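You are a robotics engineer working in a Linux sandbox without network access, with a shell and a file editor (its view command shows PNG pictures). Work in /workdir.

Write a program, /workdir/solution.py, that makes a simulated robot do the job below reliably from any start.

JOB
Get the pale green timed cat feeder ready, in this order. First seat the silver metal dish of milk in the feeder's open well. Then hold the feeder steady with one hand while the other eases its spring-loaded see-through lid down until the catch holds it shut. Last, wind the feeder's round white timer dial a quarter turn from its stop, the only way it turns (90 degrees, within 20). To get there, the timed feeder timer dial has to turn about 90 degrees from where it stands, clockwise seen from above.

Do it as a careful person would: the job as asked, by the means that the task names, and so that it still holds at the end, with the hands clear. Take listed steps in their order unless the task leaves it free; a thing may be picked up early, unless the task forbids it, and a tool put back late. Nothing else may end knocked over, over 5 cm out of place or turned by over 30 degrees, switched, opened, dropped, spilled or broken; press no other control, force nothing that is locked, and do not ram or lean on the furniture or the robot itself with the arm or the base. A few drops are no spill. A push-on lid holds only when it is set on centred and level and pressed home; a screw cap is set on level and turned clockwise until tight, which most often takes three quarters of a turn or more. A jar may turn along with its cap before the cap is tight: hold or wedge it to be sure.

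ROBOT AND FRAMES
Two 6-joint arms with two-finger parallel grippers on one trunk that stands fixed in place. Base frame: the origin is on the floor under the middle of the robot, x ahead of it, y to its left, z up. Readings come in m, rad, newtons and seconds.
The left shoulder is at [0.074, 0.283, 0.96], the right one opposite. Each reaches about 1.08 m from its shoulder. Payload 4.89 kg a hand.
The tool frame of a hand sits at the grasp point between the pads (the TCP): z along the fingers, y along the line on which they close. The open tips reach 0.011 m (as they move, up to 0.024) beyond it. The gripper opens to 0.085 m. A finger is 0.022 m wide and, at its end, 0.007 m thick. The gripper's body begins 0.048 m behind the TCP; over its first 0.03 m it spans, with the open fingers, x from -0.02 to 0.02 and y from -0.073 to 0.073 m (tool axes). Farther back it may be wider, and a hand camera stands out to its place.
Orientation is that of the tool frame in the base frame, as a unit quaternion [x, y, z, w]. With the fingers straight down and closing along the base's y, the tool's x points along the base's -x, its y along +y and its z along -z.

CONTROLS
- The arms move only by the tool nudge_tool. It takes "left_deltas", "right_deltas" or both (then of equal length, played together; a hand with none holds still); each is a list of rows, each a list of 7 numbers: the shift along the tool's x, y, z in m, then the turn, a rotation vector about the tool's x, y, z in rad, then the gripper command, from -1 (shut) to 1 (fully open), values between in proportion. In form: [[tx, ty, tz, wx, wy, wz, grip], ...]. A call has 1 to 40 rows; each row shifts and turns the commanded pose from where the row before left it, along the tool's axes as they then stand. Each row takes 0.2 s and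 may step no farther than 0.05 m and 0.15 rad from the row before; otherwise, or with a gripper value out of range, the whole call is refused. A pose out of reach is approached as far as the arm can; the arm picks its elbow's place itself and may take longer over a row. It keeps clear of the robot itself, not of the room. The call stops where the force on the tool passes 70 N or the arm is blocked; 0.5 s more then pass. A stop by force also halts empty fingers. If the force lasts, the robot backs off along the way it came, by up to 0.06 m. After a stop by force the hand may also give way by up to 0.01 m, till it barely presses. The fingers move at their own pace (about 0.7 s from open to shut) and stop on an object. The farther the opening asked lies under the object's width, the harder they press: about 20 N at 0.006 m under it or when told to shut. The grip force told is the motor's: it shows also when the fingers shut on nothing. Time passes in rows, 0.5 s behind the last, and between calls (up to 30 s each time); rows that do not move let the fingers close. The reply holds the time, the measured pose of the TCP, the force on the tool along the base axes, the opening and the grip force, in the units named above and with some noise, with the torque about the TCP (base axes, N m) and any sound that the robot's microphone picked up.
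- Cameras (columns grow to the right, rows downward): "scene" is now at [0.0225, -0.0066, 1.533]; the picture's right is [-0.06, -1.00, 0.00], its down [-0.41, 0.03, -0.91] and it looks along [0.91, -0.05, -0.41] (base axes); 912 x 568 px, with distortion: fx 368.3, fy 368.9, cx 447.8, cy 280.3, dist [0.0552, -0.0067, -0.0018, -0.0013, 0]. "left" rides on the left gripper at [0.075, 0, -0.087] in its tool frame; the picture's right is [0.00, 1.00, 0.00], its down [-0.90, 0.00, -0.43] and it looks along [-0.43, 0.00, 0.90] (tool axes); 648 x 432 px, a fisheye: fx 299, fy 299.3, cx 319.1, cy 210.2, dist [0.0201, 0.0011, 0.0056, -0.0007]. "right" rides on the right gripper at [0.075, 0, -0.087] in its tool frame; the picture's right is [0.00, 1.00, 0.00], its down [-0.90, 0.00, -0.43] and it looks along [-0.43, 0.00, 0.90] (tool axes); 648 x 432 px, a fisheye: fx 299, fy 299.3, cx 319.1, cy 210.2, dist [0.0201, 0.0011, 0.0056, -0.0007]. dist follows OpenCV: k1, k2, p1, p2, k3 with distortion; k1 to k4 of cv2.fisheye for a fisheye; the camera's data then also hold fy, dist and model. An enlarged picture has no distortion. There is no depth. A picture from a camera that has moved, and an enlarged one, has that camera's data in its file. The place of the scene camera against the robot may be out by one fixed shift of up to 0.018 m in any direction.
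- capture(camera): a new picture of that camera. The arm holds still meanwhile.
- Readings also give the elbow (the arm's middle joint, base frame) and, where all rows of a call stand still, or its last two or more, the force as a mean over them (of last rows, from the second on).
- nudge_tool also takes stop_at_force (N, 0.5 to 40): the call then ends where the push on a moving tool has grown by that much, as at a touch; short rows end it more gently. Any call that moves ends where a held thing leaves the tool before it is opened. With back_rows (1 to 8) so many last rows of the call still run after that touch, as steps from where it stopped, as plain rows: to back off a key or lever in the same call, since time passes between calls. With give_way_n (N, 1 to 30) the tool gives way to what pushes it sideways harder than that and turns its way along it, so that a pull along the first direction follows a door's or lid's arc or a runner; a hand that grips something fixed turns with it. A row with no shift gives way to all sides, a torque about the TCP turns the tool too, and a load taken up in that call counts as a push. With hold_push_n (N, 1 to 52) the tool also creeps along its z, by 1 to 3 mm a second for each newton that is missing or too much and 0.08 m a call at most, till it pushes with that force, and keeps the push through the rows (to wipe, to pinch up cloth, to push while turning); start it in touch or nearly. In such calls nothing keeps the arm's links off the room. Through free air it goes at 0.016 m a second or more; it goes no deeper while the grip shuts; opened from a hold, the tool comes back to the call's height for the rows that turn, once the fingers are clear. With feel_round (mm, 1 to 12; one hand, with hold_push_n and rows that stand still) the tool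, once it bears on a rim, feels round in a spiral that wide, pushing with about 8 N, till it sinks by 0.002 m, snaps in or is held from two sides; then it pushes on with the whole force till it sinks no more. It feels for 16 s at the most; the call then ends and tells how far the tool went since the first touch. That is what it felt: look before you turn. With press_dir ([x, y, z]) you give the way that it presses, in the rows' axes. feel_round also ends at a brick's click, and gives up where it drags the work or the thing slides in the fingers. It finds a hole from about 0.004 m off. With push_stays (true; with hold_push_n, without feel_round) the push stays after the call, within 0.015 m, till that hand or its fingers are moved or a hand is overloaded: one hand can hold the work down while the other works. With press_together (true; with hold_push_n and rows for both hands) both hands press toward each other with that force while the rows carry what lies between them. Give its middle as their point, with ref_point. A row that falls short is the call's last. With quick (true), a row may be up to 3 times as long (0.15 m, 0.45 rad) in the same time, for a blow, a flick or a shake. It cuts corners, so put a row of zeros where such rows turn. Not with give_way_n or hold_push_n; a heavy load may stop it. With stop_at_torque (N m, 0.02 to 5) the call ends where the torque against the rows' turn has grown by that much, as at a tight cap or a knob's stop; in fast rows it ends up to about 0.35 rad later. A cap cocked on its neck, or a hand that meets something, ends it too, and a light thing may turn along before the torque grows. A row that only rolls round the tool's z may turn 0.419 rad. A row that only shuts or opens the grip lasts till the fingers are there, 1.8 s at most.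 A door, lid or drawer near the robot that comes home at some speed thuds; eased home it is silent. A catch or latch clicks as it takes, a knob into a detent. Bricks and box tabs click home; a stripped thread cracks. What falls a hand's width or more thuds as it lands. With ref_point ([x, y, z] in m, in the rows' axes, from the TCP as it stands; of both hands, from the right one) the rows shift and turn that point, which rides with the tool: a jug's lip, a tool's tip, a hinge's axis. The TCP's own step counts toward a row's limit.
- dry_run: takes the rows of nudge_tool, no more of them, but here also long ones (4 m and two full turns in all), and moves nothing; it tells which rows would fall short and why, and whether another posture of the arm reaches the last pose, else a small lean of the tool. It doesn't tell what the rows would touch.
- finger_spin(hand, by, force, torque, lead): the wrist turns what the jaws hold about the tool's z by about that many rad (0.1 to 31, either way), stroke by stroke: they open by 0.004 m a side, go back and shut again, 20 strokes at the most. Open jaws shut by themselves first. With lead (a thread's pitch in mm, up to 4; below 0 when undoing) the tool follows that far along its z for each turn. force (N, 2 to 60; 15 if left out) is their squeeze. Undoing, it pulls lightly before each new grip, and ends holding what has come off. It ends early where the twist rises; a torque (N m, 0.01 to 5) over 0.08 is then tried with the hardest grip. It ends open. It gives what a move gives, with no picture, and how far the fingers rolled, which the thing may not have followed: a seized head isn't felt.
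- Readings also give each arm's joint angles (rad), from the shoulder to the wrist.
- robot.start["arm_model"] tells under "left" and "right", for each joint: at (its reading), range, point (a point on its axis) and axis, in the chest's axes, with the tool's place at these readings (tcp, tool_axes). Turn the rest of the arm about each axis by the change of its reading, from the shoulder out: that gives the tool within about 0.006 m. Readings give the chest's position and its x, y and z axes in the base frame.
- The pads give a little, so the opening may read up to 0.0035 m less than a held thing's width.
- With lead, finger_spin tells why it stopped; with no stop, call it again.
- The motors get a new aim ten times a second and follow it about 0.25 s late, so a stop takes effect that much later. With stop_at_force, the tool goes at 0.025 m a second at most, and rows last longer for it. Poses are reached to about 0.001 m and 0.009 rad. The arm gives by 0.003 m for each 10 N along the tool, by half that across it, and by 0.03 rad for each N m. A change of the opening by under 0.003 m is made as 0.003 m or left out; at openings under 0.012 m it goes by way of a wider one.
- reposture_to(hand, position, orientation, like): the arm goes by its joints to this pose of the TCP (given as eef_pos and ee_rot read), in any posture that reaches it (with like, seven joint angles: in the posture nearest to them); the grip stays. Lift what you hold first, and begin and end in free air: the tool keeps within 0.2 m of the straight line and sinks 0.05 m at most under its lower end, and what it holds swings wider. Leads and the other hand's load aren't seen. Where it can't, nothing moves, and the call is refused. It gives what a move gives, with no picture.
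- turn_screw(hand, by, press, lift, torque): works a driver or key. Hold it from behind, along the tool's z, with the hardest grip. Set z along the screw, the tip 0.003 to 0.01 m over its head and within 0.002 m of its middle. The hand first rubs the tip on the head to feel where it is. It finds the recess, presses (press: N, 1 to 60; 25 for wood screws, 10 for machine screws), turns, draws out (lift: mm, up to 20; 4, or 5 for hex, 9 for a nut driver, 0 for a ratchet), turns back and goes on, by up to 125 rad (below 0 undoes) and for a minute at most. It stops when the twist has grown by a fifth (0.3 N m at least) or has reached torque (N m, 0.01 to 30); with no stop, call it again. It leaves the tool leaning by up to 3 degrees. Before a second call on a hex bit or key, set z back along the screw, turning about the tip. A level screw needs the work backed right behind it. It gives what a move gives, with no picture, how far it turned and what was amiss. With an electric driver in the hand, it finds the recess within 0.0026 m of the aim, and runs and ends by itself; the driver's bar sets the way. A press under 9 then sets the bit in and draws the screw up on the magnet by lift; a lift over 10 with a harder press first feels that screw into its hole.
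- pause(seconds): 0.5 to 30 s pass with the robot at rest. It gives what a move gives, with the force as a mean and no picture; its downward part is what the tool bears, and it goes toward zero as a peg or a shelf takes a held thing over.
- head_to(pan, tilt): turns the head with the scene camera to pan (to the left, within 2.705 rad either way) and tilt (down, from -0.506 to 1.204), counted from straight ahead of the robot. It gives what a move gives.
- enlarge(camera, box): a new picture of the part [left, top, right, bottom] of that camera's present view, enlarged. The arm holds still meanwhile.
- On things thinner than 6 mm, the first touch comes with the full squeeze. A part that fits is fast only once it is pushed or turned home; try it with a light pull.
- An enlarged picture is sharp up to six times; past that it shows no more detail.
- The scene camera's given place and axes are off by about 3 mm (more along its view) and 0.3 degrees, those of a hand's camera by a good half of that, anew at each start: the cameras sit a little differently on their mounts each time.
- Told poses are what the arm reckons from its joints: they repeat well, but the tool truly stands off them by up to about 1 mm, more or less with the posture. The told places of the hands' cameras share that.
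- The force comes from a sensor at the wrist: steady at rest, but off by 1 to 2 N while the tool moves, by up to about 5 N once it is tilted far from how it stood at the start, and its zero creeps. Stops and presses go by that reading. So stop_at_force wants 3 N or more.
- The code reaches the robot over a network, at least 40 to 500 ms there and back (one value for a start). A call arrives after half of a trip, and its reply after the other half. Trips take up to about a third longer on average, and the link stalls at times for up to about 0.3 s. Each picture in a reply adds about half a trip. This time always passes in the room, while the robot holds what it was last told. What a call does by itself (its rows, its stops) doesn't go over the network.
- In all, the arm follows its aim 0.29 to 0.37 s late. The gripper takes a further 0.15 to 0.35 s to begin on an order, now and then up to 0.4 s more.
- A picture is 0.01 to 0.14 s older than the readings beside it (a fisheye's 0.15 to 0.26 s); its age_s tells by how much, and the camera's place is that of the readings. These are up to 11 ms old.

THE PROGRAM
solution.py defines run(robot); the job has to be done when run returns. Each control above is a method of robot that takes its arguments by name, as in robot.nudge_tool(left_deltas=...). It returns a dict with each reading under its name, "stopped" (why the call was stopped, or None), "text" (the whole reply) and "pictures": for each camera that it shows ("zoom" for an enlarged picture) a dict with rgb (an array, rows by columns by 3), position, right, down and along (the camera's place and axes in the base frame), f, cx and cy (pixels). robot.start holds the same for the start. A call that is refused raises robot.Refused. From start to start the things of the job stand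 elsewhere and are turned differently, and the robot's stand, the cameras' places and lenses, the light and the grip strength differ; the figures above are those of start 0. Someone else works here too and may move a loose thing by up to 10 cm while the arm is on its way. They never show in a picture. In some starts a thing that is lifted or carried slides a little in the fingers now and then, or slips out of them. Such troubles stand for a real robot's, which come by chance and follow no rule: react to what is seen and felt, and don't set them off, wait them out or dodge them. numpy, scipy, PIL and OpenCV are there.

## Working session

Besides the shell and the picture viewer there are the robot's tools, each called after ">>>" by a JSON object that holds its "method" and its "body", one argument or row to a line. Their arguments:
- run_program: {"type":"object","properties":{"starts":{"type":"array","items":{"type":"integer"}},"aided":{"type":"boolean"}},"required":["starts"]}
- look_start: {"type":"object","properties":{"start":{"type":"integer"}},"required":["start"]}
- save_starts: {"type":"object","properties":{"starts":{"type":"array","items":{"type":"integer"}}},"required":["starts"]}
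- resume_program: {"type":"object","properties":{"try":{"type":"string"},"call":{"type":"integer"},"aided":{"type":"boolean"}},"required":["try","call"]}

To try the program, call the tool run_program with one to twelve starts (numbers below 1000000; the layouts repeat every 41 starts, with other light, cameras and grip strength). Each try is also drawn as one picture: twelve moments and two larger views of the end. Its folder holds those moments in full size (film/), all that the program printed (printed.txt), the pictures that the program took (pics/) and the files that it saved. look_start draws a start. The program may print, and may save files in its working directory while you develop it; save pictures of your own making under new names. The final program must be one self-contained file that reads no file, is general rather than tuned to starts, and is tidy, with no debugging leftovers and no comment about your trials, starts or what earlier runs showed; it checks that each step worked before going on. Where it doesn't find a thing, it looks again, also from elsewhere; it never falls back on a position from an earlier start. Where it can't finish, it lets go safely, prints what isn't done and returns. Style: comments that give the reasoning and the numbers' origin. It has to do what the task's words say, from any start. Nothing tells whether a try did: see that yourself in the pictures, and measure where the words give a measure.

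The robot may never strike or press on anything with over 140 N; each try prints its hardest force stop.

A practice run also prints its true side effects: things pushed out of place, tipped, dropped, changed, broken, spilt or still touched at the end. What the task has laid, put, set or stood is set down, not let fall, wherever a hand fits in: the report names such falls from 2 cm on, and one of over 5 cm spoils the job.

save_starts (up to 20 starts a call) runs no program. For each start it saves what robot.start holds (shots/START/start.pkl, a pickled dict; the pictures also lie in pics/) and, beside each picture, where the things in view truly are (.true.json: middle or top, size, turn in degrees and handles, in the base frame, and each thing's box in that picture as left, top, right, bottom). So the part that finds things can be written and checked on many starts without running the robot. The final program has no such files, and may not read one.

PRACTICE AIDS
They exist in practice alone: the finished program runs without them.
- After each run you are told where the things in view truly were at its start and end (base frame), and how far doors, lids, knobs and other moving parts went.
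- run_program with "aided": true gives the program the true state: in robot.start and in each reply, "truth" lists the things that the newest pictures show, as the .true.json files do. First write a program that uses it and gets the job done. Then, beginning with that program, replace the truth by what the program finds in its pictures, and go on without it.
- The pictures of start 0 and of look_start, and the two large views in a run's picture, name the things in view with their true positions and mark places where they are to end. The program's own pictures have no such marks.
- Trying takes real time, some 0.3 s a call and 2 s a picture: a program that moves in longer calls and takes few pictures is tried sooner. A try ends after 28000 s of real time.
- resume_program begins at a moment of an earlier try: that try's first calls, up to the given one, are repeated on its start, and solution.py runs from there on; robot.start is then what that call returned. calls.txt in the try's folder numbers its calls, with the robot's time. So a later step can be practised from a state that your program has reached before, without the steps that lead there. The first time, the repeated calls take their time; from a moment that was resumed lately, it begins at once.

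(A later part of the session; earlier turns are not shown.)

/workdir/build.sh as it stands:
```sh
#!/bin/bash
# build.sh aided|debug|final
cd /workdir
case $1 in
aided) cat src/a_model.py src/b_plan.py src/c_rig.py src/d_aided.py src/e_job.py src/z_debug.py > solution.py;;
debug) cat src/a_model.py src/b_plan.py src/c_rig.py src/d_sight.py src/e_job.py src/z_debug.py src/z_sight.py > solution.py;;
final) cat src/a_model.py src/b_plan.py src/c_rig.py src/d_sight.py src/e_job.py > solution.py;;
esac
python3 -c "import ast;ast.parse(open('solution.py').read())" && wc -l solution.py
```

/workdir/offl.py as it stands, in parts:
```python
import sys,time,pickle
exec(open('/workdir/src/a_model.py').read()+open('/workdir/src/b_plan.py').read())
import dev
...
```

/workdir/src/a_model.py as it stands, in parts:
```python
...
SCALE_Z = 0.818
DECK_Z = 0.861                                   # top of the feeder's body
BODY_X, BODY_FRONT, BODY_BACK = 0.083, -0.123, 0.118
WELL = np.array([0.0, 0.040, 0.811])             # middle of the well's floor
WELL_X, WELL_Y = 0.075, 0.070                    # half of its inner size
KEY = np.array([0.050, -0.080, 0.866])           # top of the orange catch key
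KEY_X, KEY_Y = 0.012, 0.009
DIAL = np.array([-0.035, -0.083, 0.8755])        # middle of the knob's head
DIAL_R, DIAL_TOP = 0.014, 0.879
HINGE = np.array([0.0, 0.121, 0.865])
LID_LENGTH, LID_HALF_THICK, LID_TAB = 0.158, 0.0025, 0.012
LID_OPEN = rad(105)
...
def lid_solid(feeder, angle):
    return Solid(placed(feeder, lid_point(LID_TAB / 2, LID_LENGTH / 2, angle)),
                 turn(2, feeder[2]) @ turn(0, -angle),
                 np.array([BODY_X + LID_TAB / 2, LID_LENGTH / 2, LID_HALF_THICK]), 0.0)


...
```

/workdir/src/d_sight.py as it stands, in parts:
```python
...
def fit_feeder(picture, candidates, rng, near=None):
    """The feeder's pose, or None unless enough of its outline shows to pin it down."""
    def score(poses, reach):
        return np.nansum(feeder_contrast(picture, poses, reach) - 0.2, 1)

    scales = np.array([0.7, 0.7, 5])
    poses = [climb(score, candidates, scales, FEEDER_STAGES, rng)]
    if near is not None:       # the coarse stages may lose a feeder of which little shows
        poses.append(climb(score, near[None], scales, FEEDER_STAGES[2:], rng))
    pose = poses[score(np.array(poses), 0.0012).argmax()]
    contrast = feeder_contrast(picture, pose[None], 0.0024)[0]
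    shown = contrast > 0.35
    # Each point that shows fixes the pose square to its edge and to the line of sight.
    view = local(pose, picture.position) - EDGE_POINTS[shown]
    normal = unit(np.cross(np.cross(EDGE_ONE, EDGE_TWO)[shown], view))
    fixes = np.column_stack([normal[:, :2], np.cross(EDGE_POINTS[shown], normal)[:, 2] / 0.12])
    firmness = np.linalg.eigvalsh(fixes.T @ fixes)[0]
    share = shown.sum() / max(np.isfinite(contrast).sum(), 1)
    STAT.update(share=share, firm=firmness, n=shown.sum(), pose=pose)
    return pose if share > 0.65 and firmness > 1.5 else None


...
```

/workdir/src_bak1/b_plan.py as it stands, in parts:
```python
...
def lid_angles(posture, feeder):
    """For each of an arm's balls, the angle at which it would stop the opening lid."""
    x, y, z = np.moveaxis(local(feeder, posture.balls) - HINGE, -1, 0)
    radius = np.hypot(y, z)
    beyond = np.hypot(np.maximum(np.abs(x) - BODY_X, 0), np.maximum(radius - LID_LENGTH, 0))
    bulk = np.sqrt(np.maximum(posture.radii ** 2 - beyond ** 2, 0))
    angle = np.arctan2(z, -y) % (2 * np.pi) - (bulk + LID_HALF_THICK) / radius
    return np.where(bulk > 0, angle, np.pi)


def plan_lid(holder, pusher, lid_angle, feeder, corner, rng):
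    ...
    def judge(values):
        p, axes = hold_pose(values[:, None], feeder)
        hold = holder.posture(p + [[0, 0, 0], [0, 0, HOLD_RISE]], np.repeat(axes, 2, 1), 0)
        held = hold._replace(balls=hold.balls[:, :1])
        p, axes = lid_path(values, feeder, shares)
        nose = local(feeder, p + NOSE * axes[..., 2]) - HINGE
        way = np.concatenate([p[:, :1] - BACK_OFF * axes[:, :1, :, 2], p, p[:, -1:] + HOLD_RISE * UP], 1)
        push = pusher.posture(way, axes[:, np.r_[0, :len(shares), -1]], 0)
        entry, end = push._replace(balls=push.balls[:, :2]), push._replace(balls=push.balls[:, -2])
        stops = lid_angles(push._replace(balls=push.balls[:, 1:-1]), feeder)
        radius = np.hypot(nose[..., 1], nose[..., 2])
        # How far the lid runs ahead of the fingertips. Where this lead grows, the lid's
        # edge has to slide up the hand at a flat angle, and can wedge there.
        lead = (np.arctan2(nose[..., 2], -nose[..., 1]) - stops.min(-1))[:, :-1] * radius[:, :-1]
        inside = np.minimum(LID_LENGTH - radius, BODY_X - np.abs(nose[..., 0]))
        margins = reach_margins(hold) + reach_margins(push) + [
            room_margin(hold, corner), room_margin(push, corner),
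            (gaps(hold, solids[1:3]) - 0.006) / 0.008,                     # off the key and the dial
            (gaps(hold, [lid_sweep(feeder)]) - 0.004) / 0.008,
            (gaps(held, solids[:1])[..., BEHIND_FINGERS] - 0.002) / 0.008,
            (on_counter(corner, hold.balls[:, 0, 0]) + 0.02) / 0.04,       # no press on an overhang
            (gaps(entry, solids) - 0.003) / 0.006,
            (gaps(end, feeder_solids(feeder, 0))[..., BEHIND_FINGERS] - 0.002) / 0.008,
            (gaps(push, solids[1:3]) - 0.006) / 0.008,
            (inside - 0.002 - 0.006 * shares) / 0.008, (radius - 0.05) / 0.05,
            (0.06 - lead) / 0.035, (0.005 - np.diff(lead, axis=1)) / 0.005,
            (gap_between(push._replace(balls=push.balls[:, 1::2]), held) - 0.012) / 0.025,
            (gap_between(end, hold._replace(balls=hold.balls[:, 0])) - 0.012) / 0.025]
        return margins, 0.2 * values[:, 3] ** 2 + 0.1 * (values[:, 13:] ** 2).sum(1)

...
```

```bash
cd /workdir && python3 - <<'E'
p='src/a_model.py'; s=open(p).read()
s=s.replace("DECK_Z = 0.861  ","DECK_Z = 0.860  ").replace("0.083, -0.123, 0.118","0.085, -0.125, 0.122")
s=s.replace("0.866])           # top","0.865])           # top").replace("DIAL_R, DIAL_TOP = 0.014, 0.879","DIAL_R, DIAL_TOP = 0.014, 0.878")
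s=s.replace("LID_LENGTH, LID_HALF_THICK, LID_TAB = 0.158, 0.0025, 0.012","LID_LENGTH, LID_X, LID_HALF_THICK, LID_TAB = 0.158, 0.083, 0.0025, 0.012")
s=s.replace("BODY_X + LID_TAB","LID_X + LID_TAB")
open(p,'w').write(s)
p='src/b_plan.py'; s=open(p).read()
s=s.replace("np.abs(x) - BODY_X","np.abs(x) - LID_X").replace("BODY_X - np.abs(nose","LID_X - np.abs(nose")
open(p,'w').write(s)
E
grep -n "BODY_X\|DECK_Z" src/[abe]*.py | cut -c1-150; export OMP_NUM_THREADS=1; python3 cal.py;  python3 ps3.py feeder 0.003 'runs/01[01]*/look_*feeder_[lr]*' | cut -c1-120
```

```text
src/a_model.py:26:DECK_Z = 0.860                                   # top of the feeder's body
src/a_model.py:27:BODY_X, BODY_FRONT, BODY_BACK = 0.085, -0.125, 0.122
src/a_model.py:151:    return box((-BODY_X, BODY_FRONT, 0), (BODY_X, BODY_BACK, DECK_Z), feeder)
src/a_model.py:157:    return [box((-BODY_X, BODY_FRONT, 0), (BODY_X, front, DECK_Z), feeder),
src/a_model.py:158:            box((-BODY_X, back, 0), (BODY_X, BODY_BACK, DECK_Z), feeder),
src/a_model.py:159:            box((-BODY_X, front, 0), (-WELL_X, back, DECK_Z), feeder),
src/a_model.py:160:            box((WELL_X, front, 0), (BODY_X, back, DECK_Z), feeder)]
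src/b_plan.py:81:HOVER_Z = DECK_Z + 0.022    # the dish's foot clears the feeder even if it slides in the fingers
src/b_plan.py:180:    return nose_pose(placed(feeder, vec(x, y, DECK_Z + NOSE_R)), pointing(bearing, tilt, roll))
src/b_plan.py:289:    rise = np.maximum(DECK_Z + 0.003 + 0.008 * np.cos(tilt) + 0.01 * np.sin(tilt) - DIAL[2], 0)
src/e_job.py:113:                              placed(self.feeder, [0, 0, DECK_Z]), cameras, free_hands)
src/e_job.py:392:            if self.rig.pose(hand)[0][2] < DECK_Z + LID_LENGTH:
1932 rms 1.7507333359955501
body+x 0.42 283
body+y 0.78 65
body+z -0.96 268
body-x 0.98 284
body-y 0.1 182
body-z -1.19 10
dial+z -0.77 8
dial-z 3.61 3
dialr -0.23 125
dialx 0.05 58
dialy 0.13 67
key+x 0.33 143
key+y 0.08 148
key+z 0.02 60
key-x -0.33 158
key-y 0.06 147
key-z -0.74 42
010_start0/look_01_feeder_left True err [-0. -1.] 0.2 share 0.99 firm 13.2 n 70 0.2s
010_start0/look_03_feeder_left True err [1.1 0.2] 0.9 share 1.00 firm 1.5 n 28 0.3s
010_start0/look_05_feeder_left True err [0.5 0.1] 0.4 share 1.00 firm 5.2 n 40 0.3s
010_start0/look_07_feeder_right True err [-0.5 -0.2] 0.2 share 1.00 firm 10.0 n 56 0.2s
010_start0/look_08_feeder_left True err [-0.7  0.2] -0.3 share 1.00 firm 14.5 n 48 0.2s
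010_start2/look_01_feeder_left True err [-1.8 -3.6] -0.1 share 1.00 firm 15.9 n 78 0.2s
010_start2/look_03_feeder_left False err [-2.6  0.6] -0.1 share 1.00 firm 1.4 n 30 0.3s
010_start2/look_05_feeder_left True err [-2.5  0.9] 0.0 share 1.00 firm 5.4 n 44 0.3s
010_start2/look_07_feeder_left True err [-3.1 -1.5] -0.2 share 0.95 firm 9.6 n 60 0.2s
010_start2/look_08_feeder_left True err [-0.  -2.1] 0.4 share 1.00 firm 4.5 n 46 0.2s
010_start21/look_01_feeder_left True err [-2.  -2.7] 0.2 share 0.97 firm 11.9 n 72 0.2s
010_start21/look_03_feeder_left True err [-0.9 -2. ] -0.0 share 1.00 firm 2.2 n 38 0.2s
010_start21/look_05_feeder_left True err [-0.1 -2.4] -0.1 share 0.94 firm 6.0 n 51 0.2s
010_start21/look_07_feeder_left True err [-1.  1.] 0.1 share 0.93 firm 3.8 n 54 0.2s
010_start21/look_08_feeder_left False err [-0.6 -2.1] 0.1 share 0.80 firm 1.0 n 39 0.2s
010_start34/look_01_feeder_left True err [-1.1  0.7] -0.0 share 0.97 firm 15.5 n 72 0.2s
010_start34/look_03_feeder_left False err [-1.8  2. ] 0.9 share 1.00 firm 1.4 n 30 0.2s
010_start34/look_05_feeder_left True err [-0.9  1.1] 0.4 share 1.00 firm 5.4 n 44 0.2s
010_start34/look_07_feeder_right True err [-1.3  3.2] 0.0 share 0.97 firm 11.5 n 63 0.2s
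010_start34/look_08_feeder_left True err [-0.2  0.7] 0.2 share 0.98 firm 9.9 n 61 0.2s
010_start6/look_01_feeder_left True err [0.3 1.3] -0.7 share 0.92 firm 11.3 n 65 0.2s
010_start6/look_03_feeder_right True err [ 3.2 -2.3] -0.4 share 1.00 firm 4.9 n 38 0.2s
010_start6/look_05_feeder_right True err [ 2.9 -1.4] -0.7 share 0.96 firm 5.4 n 54 0.2s
010_start6/look_07_feeder_right True err [-0.5  0.5] -1.0 share 1.00 firm 3.2 n 49 0.2s
010_start6/look_08_feeder_left True err [1.5 2.8] -1.0 share 0.98 firm 2.2 n 53 0.2s
010_start8/look_01_feeder_left True err [-2.6  2.1] 0.2 share 0.96 firm 13.8 n 75 0.2s
010_start8/look_03_feeder_right True err [-3.1 -3.5] 1.5 share 0.85 firm 2.9 n 29 0.2s
010_start8/look_05_feeder_right True err [-1.6 -2. ] 1.1 share 0.87 firm 5.8 n 45 0.2s
010_start8/look_07_feeder_left True err [-1.   1.1] 0.0 share 0.73 firm 5.3 n 36 0.2s
010_start8/look_08_feeder_left True err [-2.3 -0.1] 0.6 share 0.94 firm 3.3 n 48 0.2s
011_start10/look_01_feeder_left True err [ 2.4 -3.1] 0.4 share 0.94 firm 12.8 n 73 0.2s
011_start10/look_04_feeder_left True err [3.3 1.1] 0.2 share 0.92 firm 3.6 n 23 0.2s
011_start10/look_06_feeder_left True err [3.6 1.5] -0.1 share 1.00 firm 6.6 n 35 0.2s
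011_start10/look_08_feeder_left True err [-0.1 -2.7] 0.1 share 0.93 firm 2.9 n 43 0.2s
011_start10/look_09_feeder_left True err [ 2.5 -0.7] 0.1 share 1.00 firm 3.2 n 50 0.2s
011_start11/look_01_feeder_left True err [-2.2  0.3] -0.1 share 0.94 firm 9.6 n 66 0.2s
011_start11/look_04_feeder_right True err [-2.2  0.1] 0.4 share 1.00 firm 4.1 n 23 0.2s
011_start11/look_06_feeder_right True err [-2.3  0.2] -0.4 share 0.97 firm 6.7 n 34 0.2s
011_start11/look_08_feeder_right True err [ 1.7 -2.7] -0.1 share 1.00 firm 9.3 n 52 0.2s
011_start11/look_09_feeder_left True err [-0.7  2. ] -1.2 share 0.98 firm 4.8 n 51 0.2s
011_start12/look_01_feeder_left True err [-0.2 -1.3] -0.3 share 0.99 firm 15.6 n 69 0.2s
011_start12/look_04_feeder_left True err [3.5 0.5] 0.3 share 1.00 firm 1.6 n 28 0.2s
011_start12/look_07_feeder_left True err [ 2.7 -0.2] 0.5 share 0.98 firm 5.2 n 41 0.3s
011_start12/look_09_feeder_right True err [-0.9 -2.4] 0.5 share 1.00 firm 3.9 n 55 0.3s
011_start12/look_10_feeder_left True err [-0.1 -0.8] -0.2 share 0.92 firm 14.5 n 61 0.2s
011_start3/look_01_feeder_left True err [-0.  -1.1] 0.7 share 1.00 firm 13.3 n 67 0.2s
011_start3/look_04_feeder_right True err [-2.3  1.3] 1.3 share 0.97 firm 1.6 n 30 0.3s
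011_start3/look_07_feeder_right True err [-1.9  0.8] -0.2 share 1.00 firm 4.8 n 42 0.2s
011_start3/look_09_feeder_left True err [ 0.9 -1.7] -0.5 share 1.00 firm 10.5 n 49 0.2s
011_start3/look_10_feeder_left True err [ 0.8 -0. ] 0.7 share 1.00 firm 7.2 n 45 0.2s
011_start4/look_01_feeder_left True err [-3.5  1.8] -0.5 share 0.99 firm 16.7 n 70 0.2s
011_start4/look_04_feeder_right True err [-0.   0.8] -0.8 share 1.00 firm 1.7 n 32 0.2s
011_start4/look_07_feeder_right True err [-0.8  2.3] 0.2 share 1.00 firm 5.6 n 46 0.2s
011_start4/look_09_feeder_right True err [1.1 0.4] -0.2 share 0.98 firm 3.8 n 49 0.2s
011_start4/look_10_feeder_left True err [-2.8  2.2] -0.8 share 0.96 firm 13.7 n 46 0.2s
011_start5/look_01_feeder_left True err [-0.3  2.6] 0.7 share 1.00 firm 13.7 n 72 0.2s
011_start5/look_04_feeder_left True err [0.4 1.9] 1.2 share 1.00 firm 1.6 n 28 0.2s
011_start5/look_07_feeder_left True err [-0.4  1.7] 1.0 share 0.86 firm 4.9 n 36 0.2s
011_start5/look_09_feeder_right True err [-0.4 -0.2] 0.3 share 0.93 firm 8.0 n 64 0.2s
011_start5/look_10_feeder_left True err [0.5 2.6] 0.3 share 0.98 firm 13.6 n 47 0.2s
011_start7/look_01_feeder_left True err [ 0.2 -2.2] 0.1 share 1.00 firm 16.9 n 78 0.2s
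011_start7/look_03_feeder_left False err [-0.5  2.9] -1.5 share 0.88 firm 0.0 n 7 0.2s
011_start7/look_04_feeder_right True err [-1.  -0.9] -0.5 share 0.68 firm 5.6 n 36 0.2s
011_start7/look_06_feeder_left True err [-0.7 -0.1] -0.5 share 1.00 firm 1.6 n 31 0.2s
011_start7/look_09_feeder_left True err [-0.6  0.4] -0.0 share 1.00 firm 5.0 n 42 0.2s
011_start7/look_11_feeder_left True err [ 3.1 -1. ] 0.3 share 1.00 firm 5.2 n 48 0.2s
011_start7/look_12_feeder_left True err [ 1.9 -2.2] -0.1 share 0.98 firm 7.5 n 55 0.2s
011_start9/look_01_feeder_left True err [-3.1 -0.4] 0.5 share 0.94 firm 12.7 n 73 0.2s
011_start9/look_04_feeder_left True err [-2.8 -0.7] 0.6 share 0.96 firm 4.6 n 26 0.2s
011_start9/look_06_feeder_left True err [-3.1 -1.9] 0.6 share 1.00 firm 6.7 n 35 0.2s
011_start9/look_08_feeder_left True err [-0.5 -0.8] 1.9 share 0.85 firm 3.0 n 45 0.2s
011_start9/look_09_feeder_left True err [-3.5 -1.1] 0.7 share 0.98 firm 2.8 n 48 0.2s
mean [-0.4 -0.2  0.1] sd [1.8 1.7 0.6]
```

```bash
cd /workdir && sed -i 's/share > 0.65 and firmness > 1.5/share > 0.65 and firmness > 0.9/' src/d_sight.py && ./build.sh debug
```

```text
1484 solution.py
```

>>> {"method": "run_program", "body": {
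  "starts": [13,14,15,16,17,18,19,20,22,23]
}}

```text
start 13: the program ran to its end; ended at 130 s after 50 calls; force stops 0; side effects: none; picture: runs/012_start13/film.png
truly, at the start (base frame, m): feeder dish middle [0.845, -0.273, 0.838], turned -90.0 degrees; timed feeder well top [0.946, -0.002, 0.811], turned 177.0 degrees; timed feeder middle [0.948, 0.038, 0.83], turned 177.0 degrees; timed feeder lid middle [0.94, -0.103, 0.942], turned to 105.0 degrees (shut 0.0, open 105.0); timed feeder timer dial middle [0.987, 0.119, 0.872], turned to 0.0 degrees (shut 0.0, open 240.0)
truly, at the end (base frame, m): feeder dish middle [0.949, -0.004, 0.831], turned -93.0 degrees; timed feeder well top [0.945, -0.003, 0.811], turned 177.0 degrees; timed feeder middle [0.947, 0.037, 0.83], turned 177.0 degrees; timed feeder lid middle [0.944, -0.004, 0.865], turned to -0.0 degrees (shut 0.0, open 105.0); timed feeder timer dial middle [0.987, 0.118, 0.872], turned to 94.4 degrees (shut 0.0, open 240.0); timed feeder catch key middle [0.902, 0.12, 0.863], slid to -0.0 (shut 0.0, open 0.002); kibble jar middle [1.037, -0.15, 0.87], turned -90.0 degrees; cat basket middle [0.915, 0.565, 0.947], turned -90.0 degrees; food scale tare button middle [0.741, -0.328, 0.819], slid to -0.0 (shut 0.0, open 0.002)
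truly, parts that move: timed feeder lid turns from 0 (shut) to 105 (open) degrees: 105 at the start, -0 to 105 on the way, -0 at the end; timed feeder timer dial turns from 0 (shut) to 240 (open) degrees: 0 at the start, 0 to 101.9 on the way, 94.4 at the end; food scale tare button slides from 0 (shut) to 2 (open) mm: -0 at the start, -0 to -0 on the way, -0 at the end; timed feeder catch key slides from 0 (shut) to 2 (open) mm: -0 at the start, -0 to -0 on the way, -0 at the end; spinning cat toy power switch turns from 0 (shut) to 24 (open) degrees: -0 at the start, -0 to -0 on the way, -0 at the end; spinning cat toy arm turns from 0 (shut) to 360 (open) degrees: 0 at the start, 0 to 0 on the way, 0 at the end

start 14: the program ran to its end; ended at 105 s after 47 calls; force stops 0; side effects: none; picture: runs/012_start14/film.png
truly, at the start (base frame, m): feeder dish middle [0.795, -0.092, 0.838], turned -90.0 degrees; timed feeder well top [0.846, 0.165, 0.811], turned -101.0 degrees; timed feeder middle [0.807, 0.173, 0.83], turned -101.0 degrees; timed feeder lid middle [0.946, 0.144, 0.942], turned to 105.0 degrees (shut 0.0, open 105.0); timed feeder timer dial middle [0.733, 0.224, 0.872], turned to 0.0 degrees (shut 0.0, open 240.0); food scale tare button middle [0.691, -0.147, 0.819], slid to -0.0 (shut 0.0, open 0.002); food bowl middle [0.737, -0.302, 0.821], turned -90.0 degrees; food scale middle [0.777, -0.092, 0.809], turned -90.0 degrees
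truly, at the end (base frame, m): feeder dish middle [0.839, 0.166, 0.831], turned -93.0 degrees; timed feeder well top [0.844, 0.167, 0.811], turned -101.0 degrees; timed feeder middle [0.805, 0.174, 0.83], turned -101.0 degrees; timed feeder lid middle [0.846, 0.165, 0.865], turned to -0.0 degrees (shut 0.0, open 105.0); timed feeder timer dial middle [0.73, 0.225, 0.872], turned to 93.6 degrees (shut 0.0, open 240.0); timed feeder catch key middle [0.717, 0.141, 0.863], slid to -0.0 (shut 0.0, open 0.002); food scale middle [0.777, -0.092, 0.809], turned -90.0 degrees; food scale tare button middle [0.691, -0.147, 0.819], slid to -0.0 (shut 0.0, open 0.002); cat basket middle [0.865, 0.615, 0.947], turned -90.0 degrees
truly, parts that move: timed feeder lid turns from 0 (shut) to 105 (open) degrees: 105 at the start, -0 to 105 on the way, -0 at the end; timed feeder timer dial turns from 0 (shut) to 240 (open) degrees: 0 at the start, 0 to 100.3 on the way, 93.6 at the end; food scale tare button slides from 0 (shut) to 2 (open) mm: -0 at the start, -0 to -0 on the way, -0 at the end; timed feeder catch key slides from 0 (shut) to 2 (open) mm: -0 at the start, -0 to -0 on the way, -0 at the end

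start 15: the program ran to its end; ended at 131 s after 51 calls; force stops 0; side effects: none; picture: runs/012_start15/film.png
truly, at the start (base frame, m): feeder dish middle [0.845, -0.091, 0.838], turned -90.0 degrees; timed feeder well top [0.893, 0.189, 0.811], turned 84.0 degrees; timed feeder middle [0.933, 0.185, 0.83], turned 84.0 degrees; timed feeder lid middle [0.792, 0.202, 0.942], turned to 105.0 degrees (shut 0.0, open 105.0); timed feeder timer dial middle [1.012, 0.141, 0.872], turned to 0.0 degrees (shut 0.0, open 240.0); food scale tare button middle [0.741, -0.146, 0.819], slid to -0.0 (shut 0.0, open 0.002); food scale middle [0.827, -0.091, 0.809], turned -90.0 degrees; food bowl middle [0.787, -0.301, 0.821], turned -90.0 degrees
truly, at the end (base frame, m): feeder dish middle [0.897, 0.188, 0.831], turned -53.0 degrees; timed feeder well top [0.894, 0.189, 0.811], turned 83.0 degrees; timed feeder middle [0.933, 0.184, 0.83], turned 83.0 degrees; timed feeder lid middle [0.892, 0.19, 0.865], turned to -0.0 degrees (shut 0.0, open 105.0); timed feeder timer dial middle [1.012, 0.139, 0.872], turned to 95.7 degrees (shut 0.0, open 240.0); timed feeder catch key middle [1.019, 0.224, 0.863], slid to -0.0 (shut 0.0, open 0.002); kibble jar middle [1.037, -0.1, 0.87], turned -90.0 degrees; food scale middle [0.827, -0.091, 0.809], turned -90.0 degrees; food scale tare button middle [0.741, -0.146, 0.819], slid to -0.0 (shut 0.0, open 0.002); water jug middle [1.027, -0.271, 0.872], turned -90.0 degrees
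truly, parts that move: timed feeder lid turns from 0 (shut) to 105 (open) degrees: 105 at the start, -0 to 105 on the way, -0 at the end; timed feeder timer dial turns from 0 (shut) to 240 (open) degrees: 0 at the start, 0 to 103.1 on the way, 95.7 at the end; food scale tare button slides from 0 (shut) to 2 (open) mm: -0 at the start, -0 to -0 on the way, -0 at the end; timed feeder catch key slides from 0 (shut) to 2 (open) mm: -0 at the start, -0 to -0 on the way, -0 at the end

start 16: the program ran to its end; ended at 118 s after 49 calls; force stops 0; side effects: none; picture: runs/012_start16/film.png
truly, at the start (base frame, m): feeder dish middle [0.796, -0.1, 0.838], turned -90.0 degrees; timed feeder well top [0.951, 0.193, 0.811], turned -29.0 degrees; timed feeder middle [0.932, 0.158, 0.83], turned -29.0 degrees; timed feeder lid middle [1.001, 0.282, 0.942], turned to 105.0 degrees (shut 0.0, open 105.0); timed feeder timer dial middle [0.861, 0.102, 0.872], turned to 0.0 degrees (shut 0.0, open 240.0); food scale tare button middle [0.692, -0.155, 0.819], slid to -0.0 (shut 0.0, open 0.002); food bowl middle [0.738, -0.31, 0.821], turned -90.0 degrees; food scale middle [0.778, -0.1, 0.809], turned -90.0 degrees
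truly, at the end (base frame, m): feeder dish middle [0.953, 0.195, 0.831], turned -86.0 degrees; timed feeder well top [0.949, 0.192, 0.811], turned -29.0 degrees; timed feeder middle [0.929, 0.157, 0.83], turned -29.0 degrees; timed feeder lid middle [0.95, 0.193, 0.865], turned to -0.0 degrees (shut 0.0, open 105.0); timed feeder timer dial middle [0.858, 0.102, 0.872], turned to 93.2 degrees (shut 0.0, open 240.0); timed feeder catch key middle [0.934, 0.063, 0.863], slid to -0.0 (shut 0.0, open 0.002); food scale middle [0.778, -0.1, 0.809], turned -90.0 degrees; kibble jar middle [1.037, -0.05, 0.87], turned -90.0 degrees; food scale tare button middle [0.692, -0.155, 0.819], slid to -0.0 (shut 0.0, open 0.002); water jug middle [0.978, -0.28, 0.872], turned -90.0 degrees
truly, parts that move: timed feeder lid turns from 0 (shut) to 105 (open) degrees: 105 at the start, -0 to 105 on the way, -0 at the end; timed feeder timer dial turns from 0 (shut) to 240 (open) degrees: 0 at the start, 0 to 100 on the way, 93.2 at the end; food scale tare button slides from 0 (shut) to 2 (open) mm: -0 at the start, -0 to -0 on the way, -0 at the end; timed feeder catch key slides from 0 (shut) to 2 (open) mm: -0 at the start, -0 to -0 on the way, -0 at the end

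start 17: the program ran to its end; ended at 118 s after 48 calls; force stops 0; side effects: none; picture: runs/012_start17/film.png
truly, at the start (base frame, m): feeder dish middle [0.845, -0.153, 0.838], turned -90.0 degrees; timed feeder well top [0.81, 0.198, 0.811], turned -91.0 degrees; timed feeder middle [0.77, 0.199, 0.83], turned -91.0 degrees; timed feeder lid middle [0.912, 0.196, 0.942], turned to 105.0 degrees (shut 0.0, open 105.0); timed feeder timer dial middle [0.688, 0.235, 0.872], turned to 0.0 degrees (shut 0.0, open 240.0); food scale tare button middle [0.741, -0.208, 0.819], slid to -0.0 (shut 0.0, open 0.002); timed feeder catch key middle [0.689, 0.15, 0.863], slid to -0.0 (shut 0.0, open 0.002); food scale middle [0.827, -0.153, 0.809], turned -90.0 degrees
truly, at the end (base frame, m): feeder dish middle [0.809, 0.201, 0.831], turned -90.0 degrees; timed feeder well top [0.81, 0.2, 0.811], turned -91.0 degrees; timed feeder middle [0.77, 0.201, 0.83], turned -91.0 degrees; timed feeder lid middle [0.812, 0.199, 0.865], turned to -0.0 degrees (shut 0.0, open 105.0); timed feeder timer dial middle [0.688, 0.238, 0.872], turned to 91.9 degrees (shut 0.0, open 240.0); timed feeder catch key middle [0.689, 0.153, 0.863], slid to -0.0 (shut 0.0, open 0.002)
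truly, parts that move: timed feeder lid turns from 0 (shut) to 105 (open) degrees: 105 at the start, -0 to 105 on the way, -0 at the end; timed feeder timer dial turns from 0 (shut) to 240 (open) degrees: 0 at the start, 0 to 99.1 on the way, 91.9 at the end; food scale tare button slides from 0 (shut) to 2 (open) mm: -0 at the start, -0 to -0 on the way, -0 at the end; timed feeder catch key slides from 0 (shut) to 2 (open) mm: -0 at the start, -0 to -0 on the way, -0 at the end; spinning cat toy power switch turns from 0 (shut) to 24 (open) degrees: -0 at the start, -0 to -0 on the way, -0 at the end; spinning cat toy arm turns from 0 (shut) to 360 (open) degrees: 0 at the start, 0 to 0 on the way, 0 at the end; left cat cabinet door turns from 0 (shut) to 105 (open) degrees: 0 at the start, 0 to 0 on the way, 0 at the end

start 18: the program ran to its end; ended at 110 s after 48 calls; force stops 0; side effects: none; picture: runs/012_start18/film.png
truly, at the start (base frame, m): feeder dish middle [0.845, -0.266, 0.838], turned -90.0 degrees; timed feeder well top [0.889, 0.12, 0.811], turned -35.0 degrees; timed feeder middle [0.866, 0.087, 0.83], turned -35.0 degrees; timed feeder lid middle [0.948, 0.203, 0.942], turned to 105.0 degrees (shut 0.0, open 105.0); timed feeder timer dial middle [0.79, 0.039, 0.872], turned to 0.0 degrees (shut 0.0, open 240.0); food scale tare button middle [0.741, -0.321, 0.819], slid to -0.0 (shut 0.0, open 0.002); food scale middle [0.827, -0.266, 0.809], turned -90.0 degrees
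truly, at the end (base frame, m): feeder dish middle [0.892, 0.12, 0.831], turned -89.0 degrees; timed feeder well top [0.889, 0.119, 0.811], turned -35.0 degrees; timed feeder middle [0.866, 0.087, 0.83], turned -35.0 degrees; timed feeder lid middle [0.89, 0.12, 0.865], turned to -0.0 degrees (shut 0.0, open 105.0); timed feeder timer dial middle [0.79, 0.038, 0.872], turned to 94.1 degrees (shut 0.0, open 240.0); timed feeder catch key middle [0.861, -0.008, 0.863], slid to -0.0 (shut 0.0, open 0.002); food scale middle [0.827, -0.266, 0.809], turned -90.0 degrees; kibble jar middle [1.037, -0.15, 0.87], turned -90.0 degrees; food scale tare button middle [0.741, -0.321, 0.819], slid to -0.0 (shut 0.0, open 0.002)
truly, parts that move: timed feeder lid turns from 0 (shut) to 105 (open) degrees: 105 at the start, -0 to 105 on the way, -0 at the end; timed feeder timer dial turns from 0 (shut) to 240 (open) degrees: 0 at the start, 0 to 100.8 on the way, 94.1 at the end; food scale tare button slides from 0 (shut) to 2 (open) mm: -0 at the start, -0 to -0 on the way, -0 at the end; timed feeder catch key slides from 0 (shut) to 2 (open) mm: -0 at the start, -0 to -0 on the way, -0 at the end; spinning cat toy power switch turns from 0 (shut) to 24 (open) degrees: -0 at the start, -0 to -0 on the way, -0 at the end; spinning cat toy arm turns from 0 (shut) to 360 (open) degrees: 0 at the start, 0 to 0 on the way, 0 at the end

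start 19: the program ran to its end; ended at 123 s after 48 calls; force stops 0; side effects: none; picture: runs/012_start19/film.png
truly, at the start (base frame, m): feeder dish middle [0.795, -0.078, 0.838], turned -90.0 degrees; timed feeder well top [0.761, 0.193, 0.811], turned 6.0 degrees; timed feeder middle [0.765, 0.153, 0.83], turned 6.0 degrees; timed feeder lid middle [0.752, 0.294, 0.942], turned to 105.0 degrees (shut 0.0, open 105.0); timed feeder timer dial middle [0.739, 0.067, 0.872], turned to 0.0 degrees (shut 0.0, open 240.0)
truly, at the end (base frame, m): feeder dish middle [0.759, 0.19, 0.831], turned -92.0 degrees; timed feeder well top [0.759, 0.191, 0.811], turned 5.0 degrees; timed feeder middle [0.763, 0.151, 0.83], turned 5.0 degrees; timed feeder lid middle [0.76, 0.192, 0.865], turned to -0.0 degrees (shut 0.0, open 105.0); timed feeder timer dial middle [0.736, 0.065, 0.872], turned to 91.9 degrees (shut 0.0, open 240.0); timed feeder catch key middle [0.82, 0.076, 0.863], slid to -0.0 (shut 0.0, open 0.002); food scale middle [0.777, -0.078, 0.809], turned -90.0 degrees; food scale tare button middle [0.691, -0.133, 0.819], slid to -0.0 (shut 0.0, open 0.002); kibble jar middle [0.987, -0.1, 0.87], turned -90.0 degrees; food bowl middle [0.737, -0.288, 0.821], turned -90.0 degrees; water jug middle [0.977, -0.258, 0.872], turned -90.0 degrees
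truly, parts that move: timed feeder lid turns from 0 (shut) to 105 (open) degrees: 105 at the start, -0 to 105 on the way, -0 at the end; timed feeder timer dial turns from 0 (shut) to 240 (open) degrees: 0 at the start, 0 to 99.8 on the way, 91.9 at the end; timed feeder catch key slides from 0 (shut) to 2 (open) mm: -0 at the start, -0 to -0 on the way, -0 at the end; food scale tare button slides from 0 (shut) to 2 (open) mm: -0 at the start, -0 to -0 on the way, -0 at the end; left cat cabinet door turns from 0 (shut) to 105 (open) degrees: 0 at the start, 0 to 0 on the way, 0 at the end

start 20: the program ran to its end; ended at 128 s after 48 calls; force stops 0; side effects: none; picture: runs/012_start20/film.png
truly, at the start (base frame, m): feeder dish middle [0.791, -0.2, 0.838], turned -90.0 degrees; timed feeder well top [0.871, 0.07, 0.811], turned -130.0 degrees; timed feeder middle [0.84, 0.096, 0.83], turned -130.0 degrees; timed feeder lid middle [0.947, 0.004, 0.942], turned to 105.0 degrees (shut 0.0, open 105.0); timed feeder timer dial middle [0.799, 0.176, 0.872], turned to 0.0 degrees (shut 0.0, open 240.0); timed feeder catch key middle [0.747, 0.109, 0.863], slid to -0.0 (shut 0.0, open 0.002); food scale tare button middle [0.687, -0.255, 0.819], slid to -0.0 (shut 0.0, open 0.002)
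truly, at the end (base frame, m): feeder dish middle [0.873, 0.07, 0.831], turned -89.0 degrees; timed feeder well top [0.873, 0.069, 0.811], turned -131.0 degrees; timed feeder middle [0.843, 0.095, 0.83], turned -131.0 degrees; timed feeder lid middle [0.874, 0.067, 0.865], turned to -0.0 degrees (shut 0.0, open 105.0); timed feeder timer dial middle [0.804, 0.176, 0.872], turned to 90.9 degrees (shut 0.0, open 240.0); timed feeder catch key middle [0.75, 0.111, 0.863], slid to -0.0 (shut 0.0, open 0.002); cat basket middle [0.915, 0.565, 0.947], turned -90.0 degrees; food scale middle [0.773, -0.2, 0.809], turned -90.0 degrees; food scale tare button middle [0.687, -0.255, 0.819], slid to -0.0 (shut 0.0, open 0.002); food bowl middle [0.733, -0.41, 0.821], turned -90.0 degrees; kibble jar middle [1.037, -0.15, 0.87], turned -90.0 degrees
truly, parts that move: timed feeder lid turns from 0 (shut) to 105 (open) degrees: 105 at the start, -0 to 105 on the way, -0 at the end; timed feeder timer dial turns from 0 (shut) to 240 (open) degrees: 0 at the start, 0 to 98.8 on the way, 90.9 at the end; timed feeder catch key slides from 0 (shut) to 2 (open) mm: -0 at the start, -0 to -0 on the way, -0 at the end; food scale tare button slides from 0 (shut) to 2 (open) mm: -0 at the start, -0 to -0 on the way, -0 at the end; left cat cabinet door turns from 0 (shut) to 105 (open) degrees: 0 at the start, 0 to 0 on the way, 0 at the end

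start 22: the program ran to its end; ended at 109 s after 48 calls; force stops 0; side effects: none; picture: runs/012_start22/film.png
truly, at the start (base frame, m): feeder dish middle [0.942, -0.15, 0.838], turned -90.0 degrees; timed feeder well top [0.839, 0.098, 0.811], turned 111.0 degrees; timed feeder middle [0.876, 0.112, 0.83], turned 111.0 degrees; timed feeder lid middle [0.743, 0.062, 0.942], turned to 105.0 degrees (shut 0.0, open 105.0); timed feeder timer dial middle [0.966, 0.109, 0.872], turned to 0.0 degrees (shut 0.0, open 240.0)
truly, at the end (base frame, m): feeder dish middle [0.837, 0.095, 0.831], turned -27.0 degrees; timed feeder well top [0.838, 0.094, 0.811], turned 109.0 degrees; timed feeder middle [0.876, 0.106, 0.83], turned 109.0 degrees; timed feeder lid middle [0.836, 0.094, 0.865], turned to -0.0 degrees (shut 0.0, open 105.0); timed feeder timer dial middle [0.966, 0.099, 0.872], turned to 91.5 degrees (shut 0.0, open 240.0); timed feeder catch key middle [0.936, 0.179, 0.863], slid to -0.0 (shut 0.0, open 0.002); kibble jar middle [1.087, -0.1, 0.87], turned -90.0 degrees; food scale middle [0.924, -0.15, 0.809], turned -90.0 degrees; food scale tare button middle [0.838, -0.205, 0.819], slid to -0.0 (shut 0.0, open 0.002)
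truly, parts that move: timed feeder lid turns from 0 (shut) to 105 (open) degrees: 105 at the start, -0 to 105 on the way, -0 at the end; timed feeder timer dial turns from 0 (shut) to 240 (open) degrees: 0 at the start, 0 to 98.8 on the way, 91.5 at the end; timed feeder catch key slides from 0 (shut) to 2 (open) mm: -0 at the start, -0 to -0 on the way, -0 at the end; food scale tare button slides from 0 (shut) to 2 (open) mm: -0 at the start, -0 to -0 on the way, -0 at the end; spinning cat toy power switch turns from 0 (shut) to 24 (open) degrees: -0 at the start, -0 to -0 on the way, -0 at the end; spinning cat toy arm turns from 0 (shut) to 360 (open) degrees: 0 at the start, 0 to 0 on the way, 0 at the end; left cat cabinet door turns from 0 (shut) to 105 (open) degrees: 0 at the start, 0 to 0 on the way, 0 at the end

start 23: the program ran to its end; ended at 119 s after 49 calls; force stops 0; side effects: none; picture: runs/012_start23/film.png
truly, at the start (base frame, m): feeder dish middle [0.795, -0.097, 0.838], turned -90.0 degrees; timed feeder well top [0.841, 0.14, 0.811], turned -72.0 degrees; timed feeder middle [0.803, 0.128, 0.83], turned -72.0 degrees; timed feeder lid middle [0.938, 0.17, 0.942], turned to 105.0 degrees (shut 0.0, open 105.0); timed feeder timer dial middle [0.713, 0.136, 0.872], turned to 0.0 degrees (shut 0.0, open 240.0); food scale tare button middle [0.691, -0.152, 0.819], slid to -0.0 (shut 0.0, open 0.002); timed feeder catch key middle [0.742, 0.056, 0.863], slid to -0.0 (shut 0.0, open 0.002); food scale middle [0.777, -0.097, 0.809], turned -90.0 degrees; food bowl middle [0.737, -0.307, 0.821], turned -90.0 degrees
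truly, at the end (base frame, m): feeder dish middle [0.845, 0.141, 0.831], turned -89.0 degrees; timed feeder well top [0.842, 0.141, 0.811], turned -73.0 degrees; timed feeder middle [0.804, 0.129, 0.83], turned -73.0 degrees; timed feeder lid middle [0.843, 0.14, 0.865], turned to -0.0 degrees (shut 0.0, open 105.0); timed feeder timer dial middle [0.714, 0.137, 0.872], turned to 92.3 degrees (shut 0.0, open 240.0); timed feeder catch key middle [0.742, 0.057, 0.863], slid to -0.0 (shut 0.0, open 0.002); food scale middle [0.777, -0.097, 0.809], turned -90.0 degrees; food scale tare button middle [0.691, -0.152, 0.819], slid to -0.0 (shut 0.0, open 0.002); kibble jar middle [0.987, -0.1, 0.87], turned -90.0 degrees
truly, parts that move: timed feeder lid turns from 0 (shut) to 105 (open) degrees: 105 at the start, -0 to 105 on the way, -0 at the end; timed feeder timer dial turns from 0 (shut) to 240 (open) degrees: 0 at the start, 0 to 100 on the way, 92.3 at the end; food scale tare button slides from 0 (shut) to 2 (open) mm: -0 at the start, -0 to -0 on the way, -0 at the end; timed feeder catch key slides from 0 (shut) to 2 (open) mm: -0 at the start, -0 to -0 on the way, -0 at the end
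```

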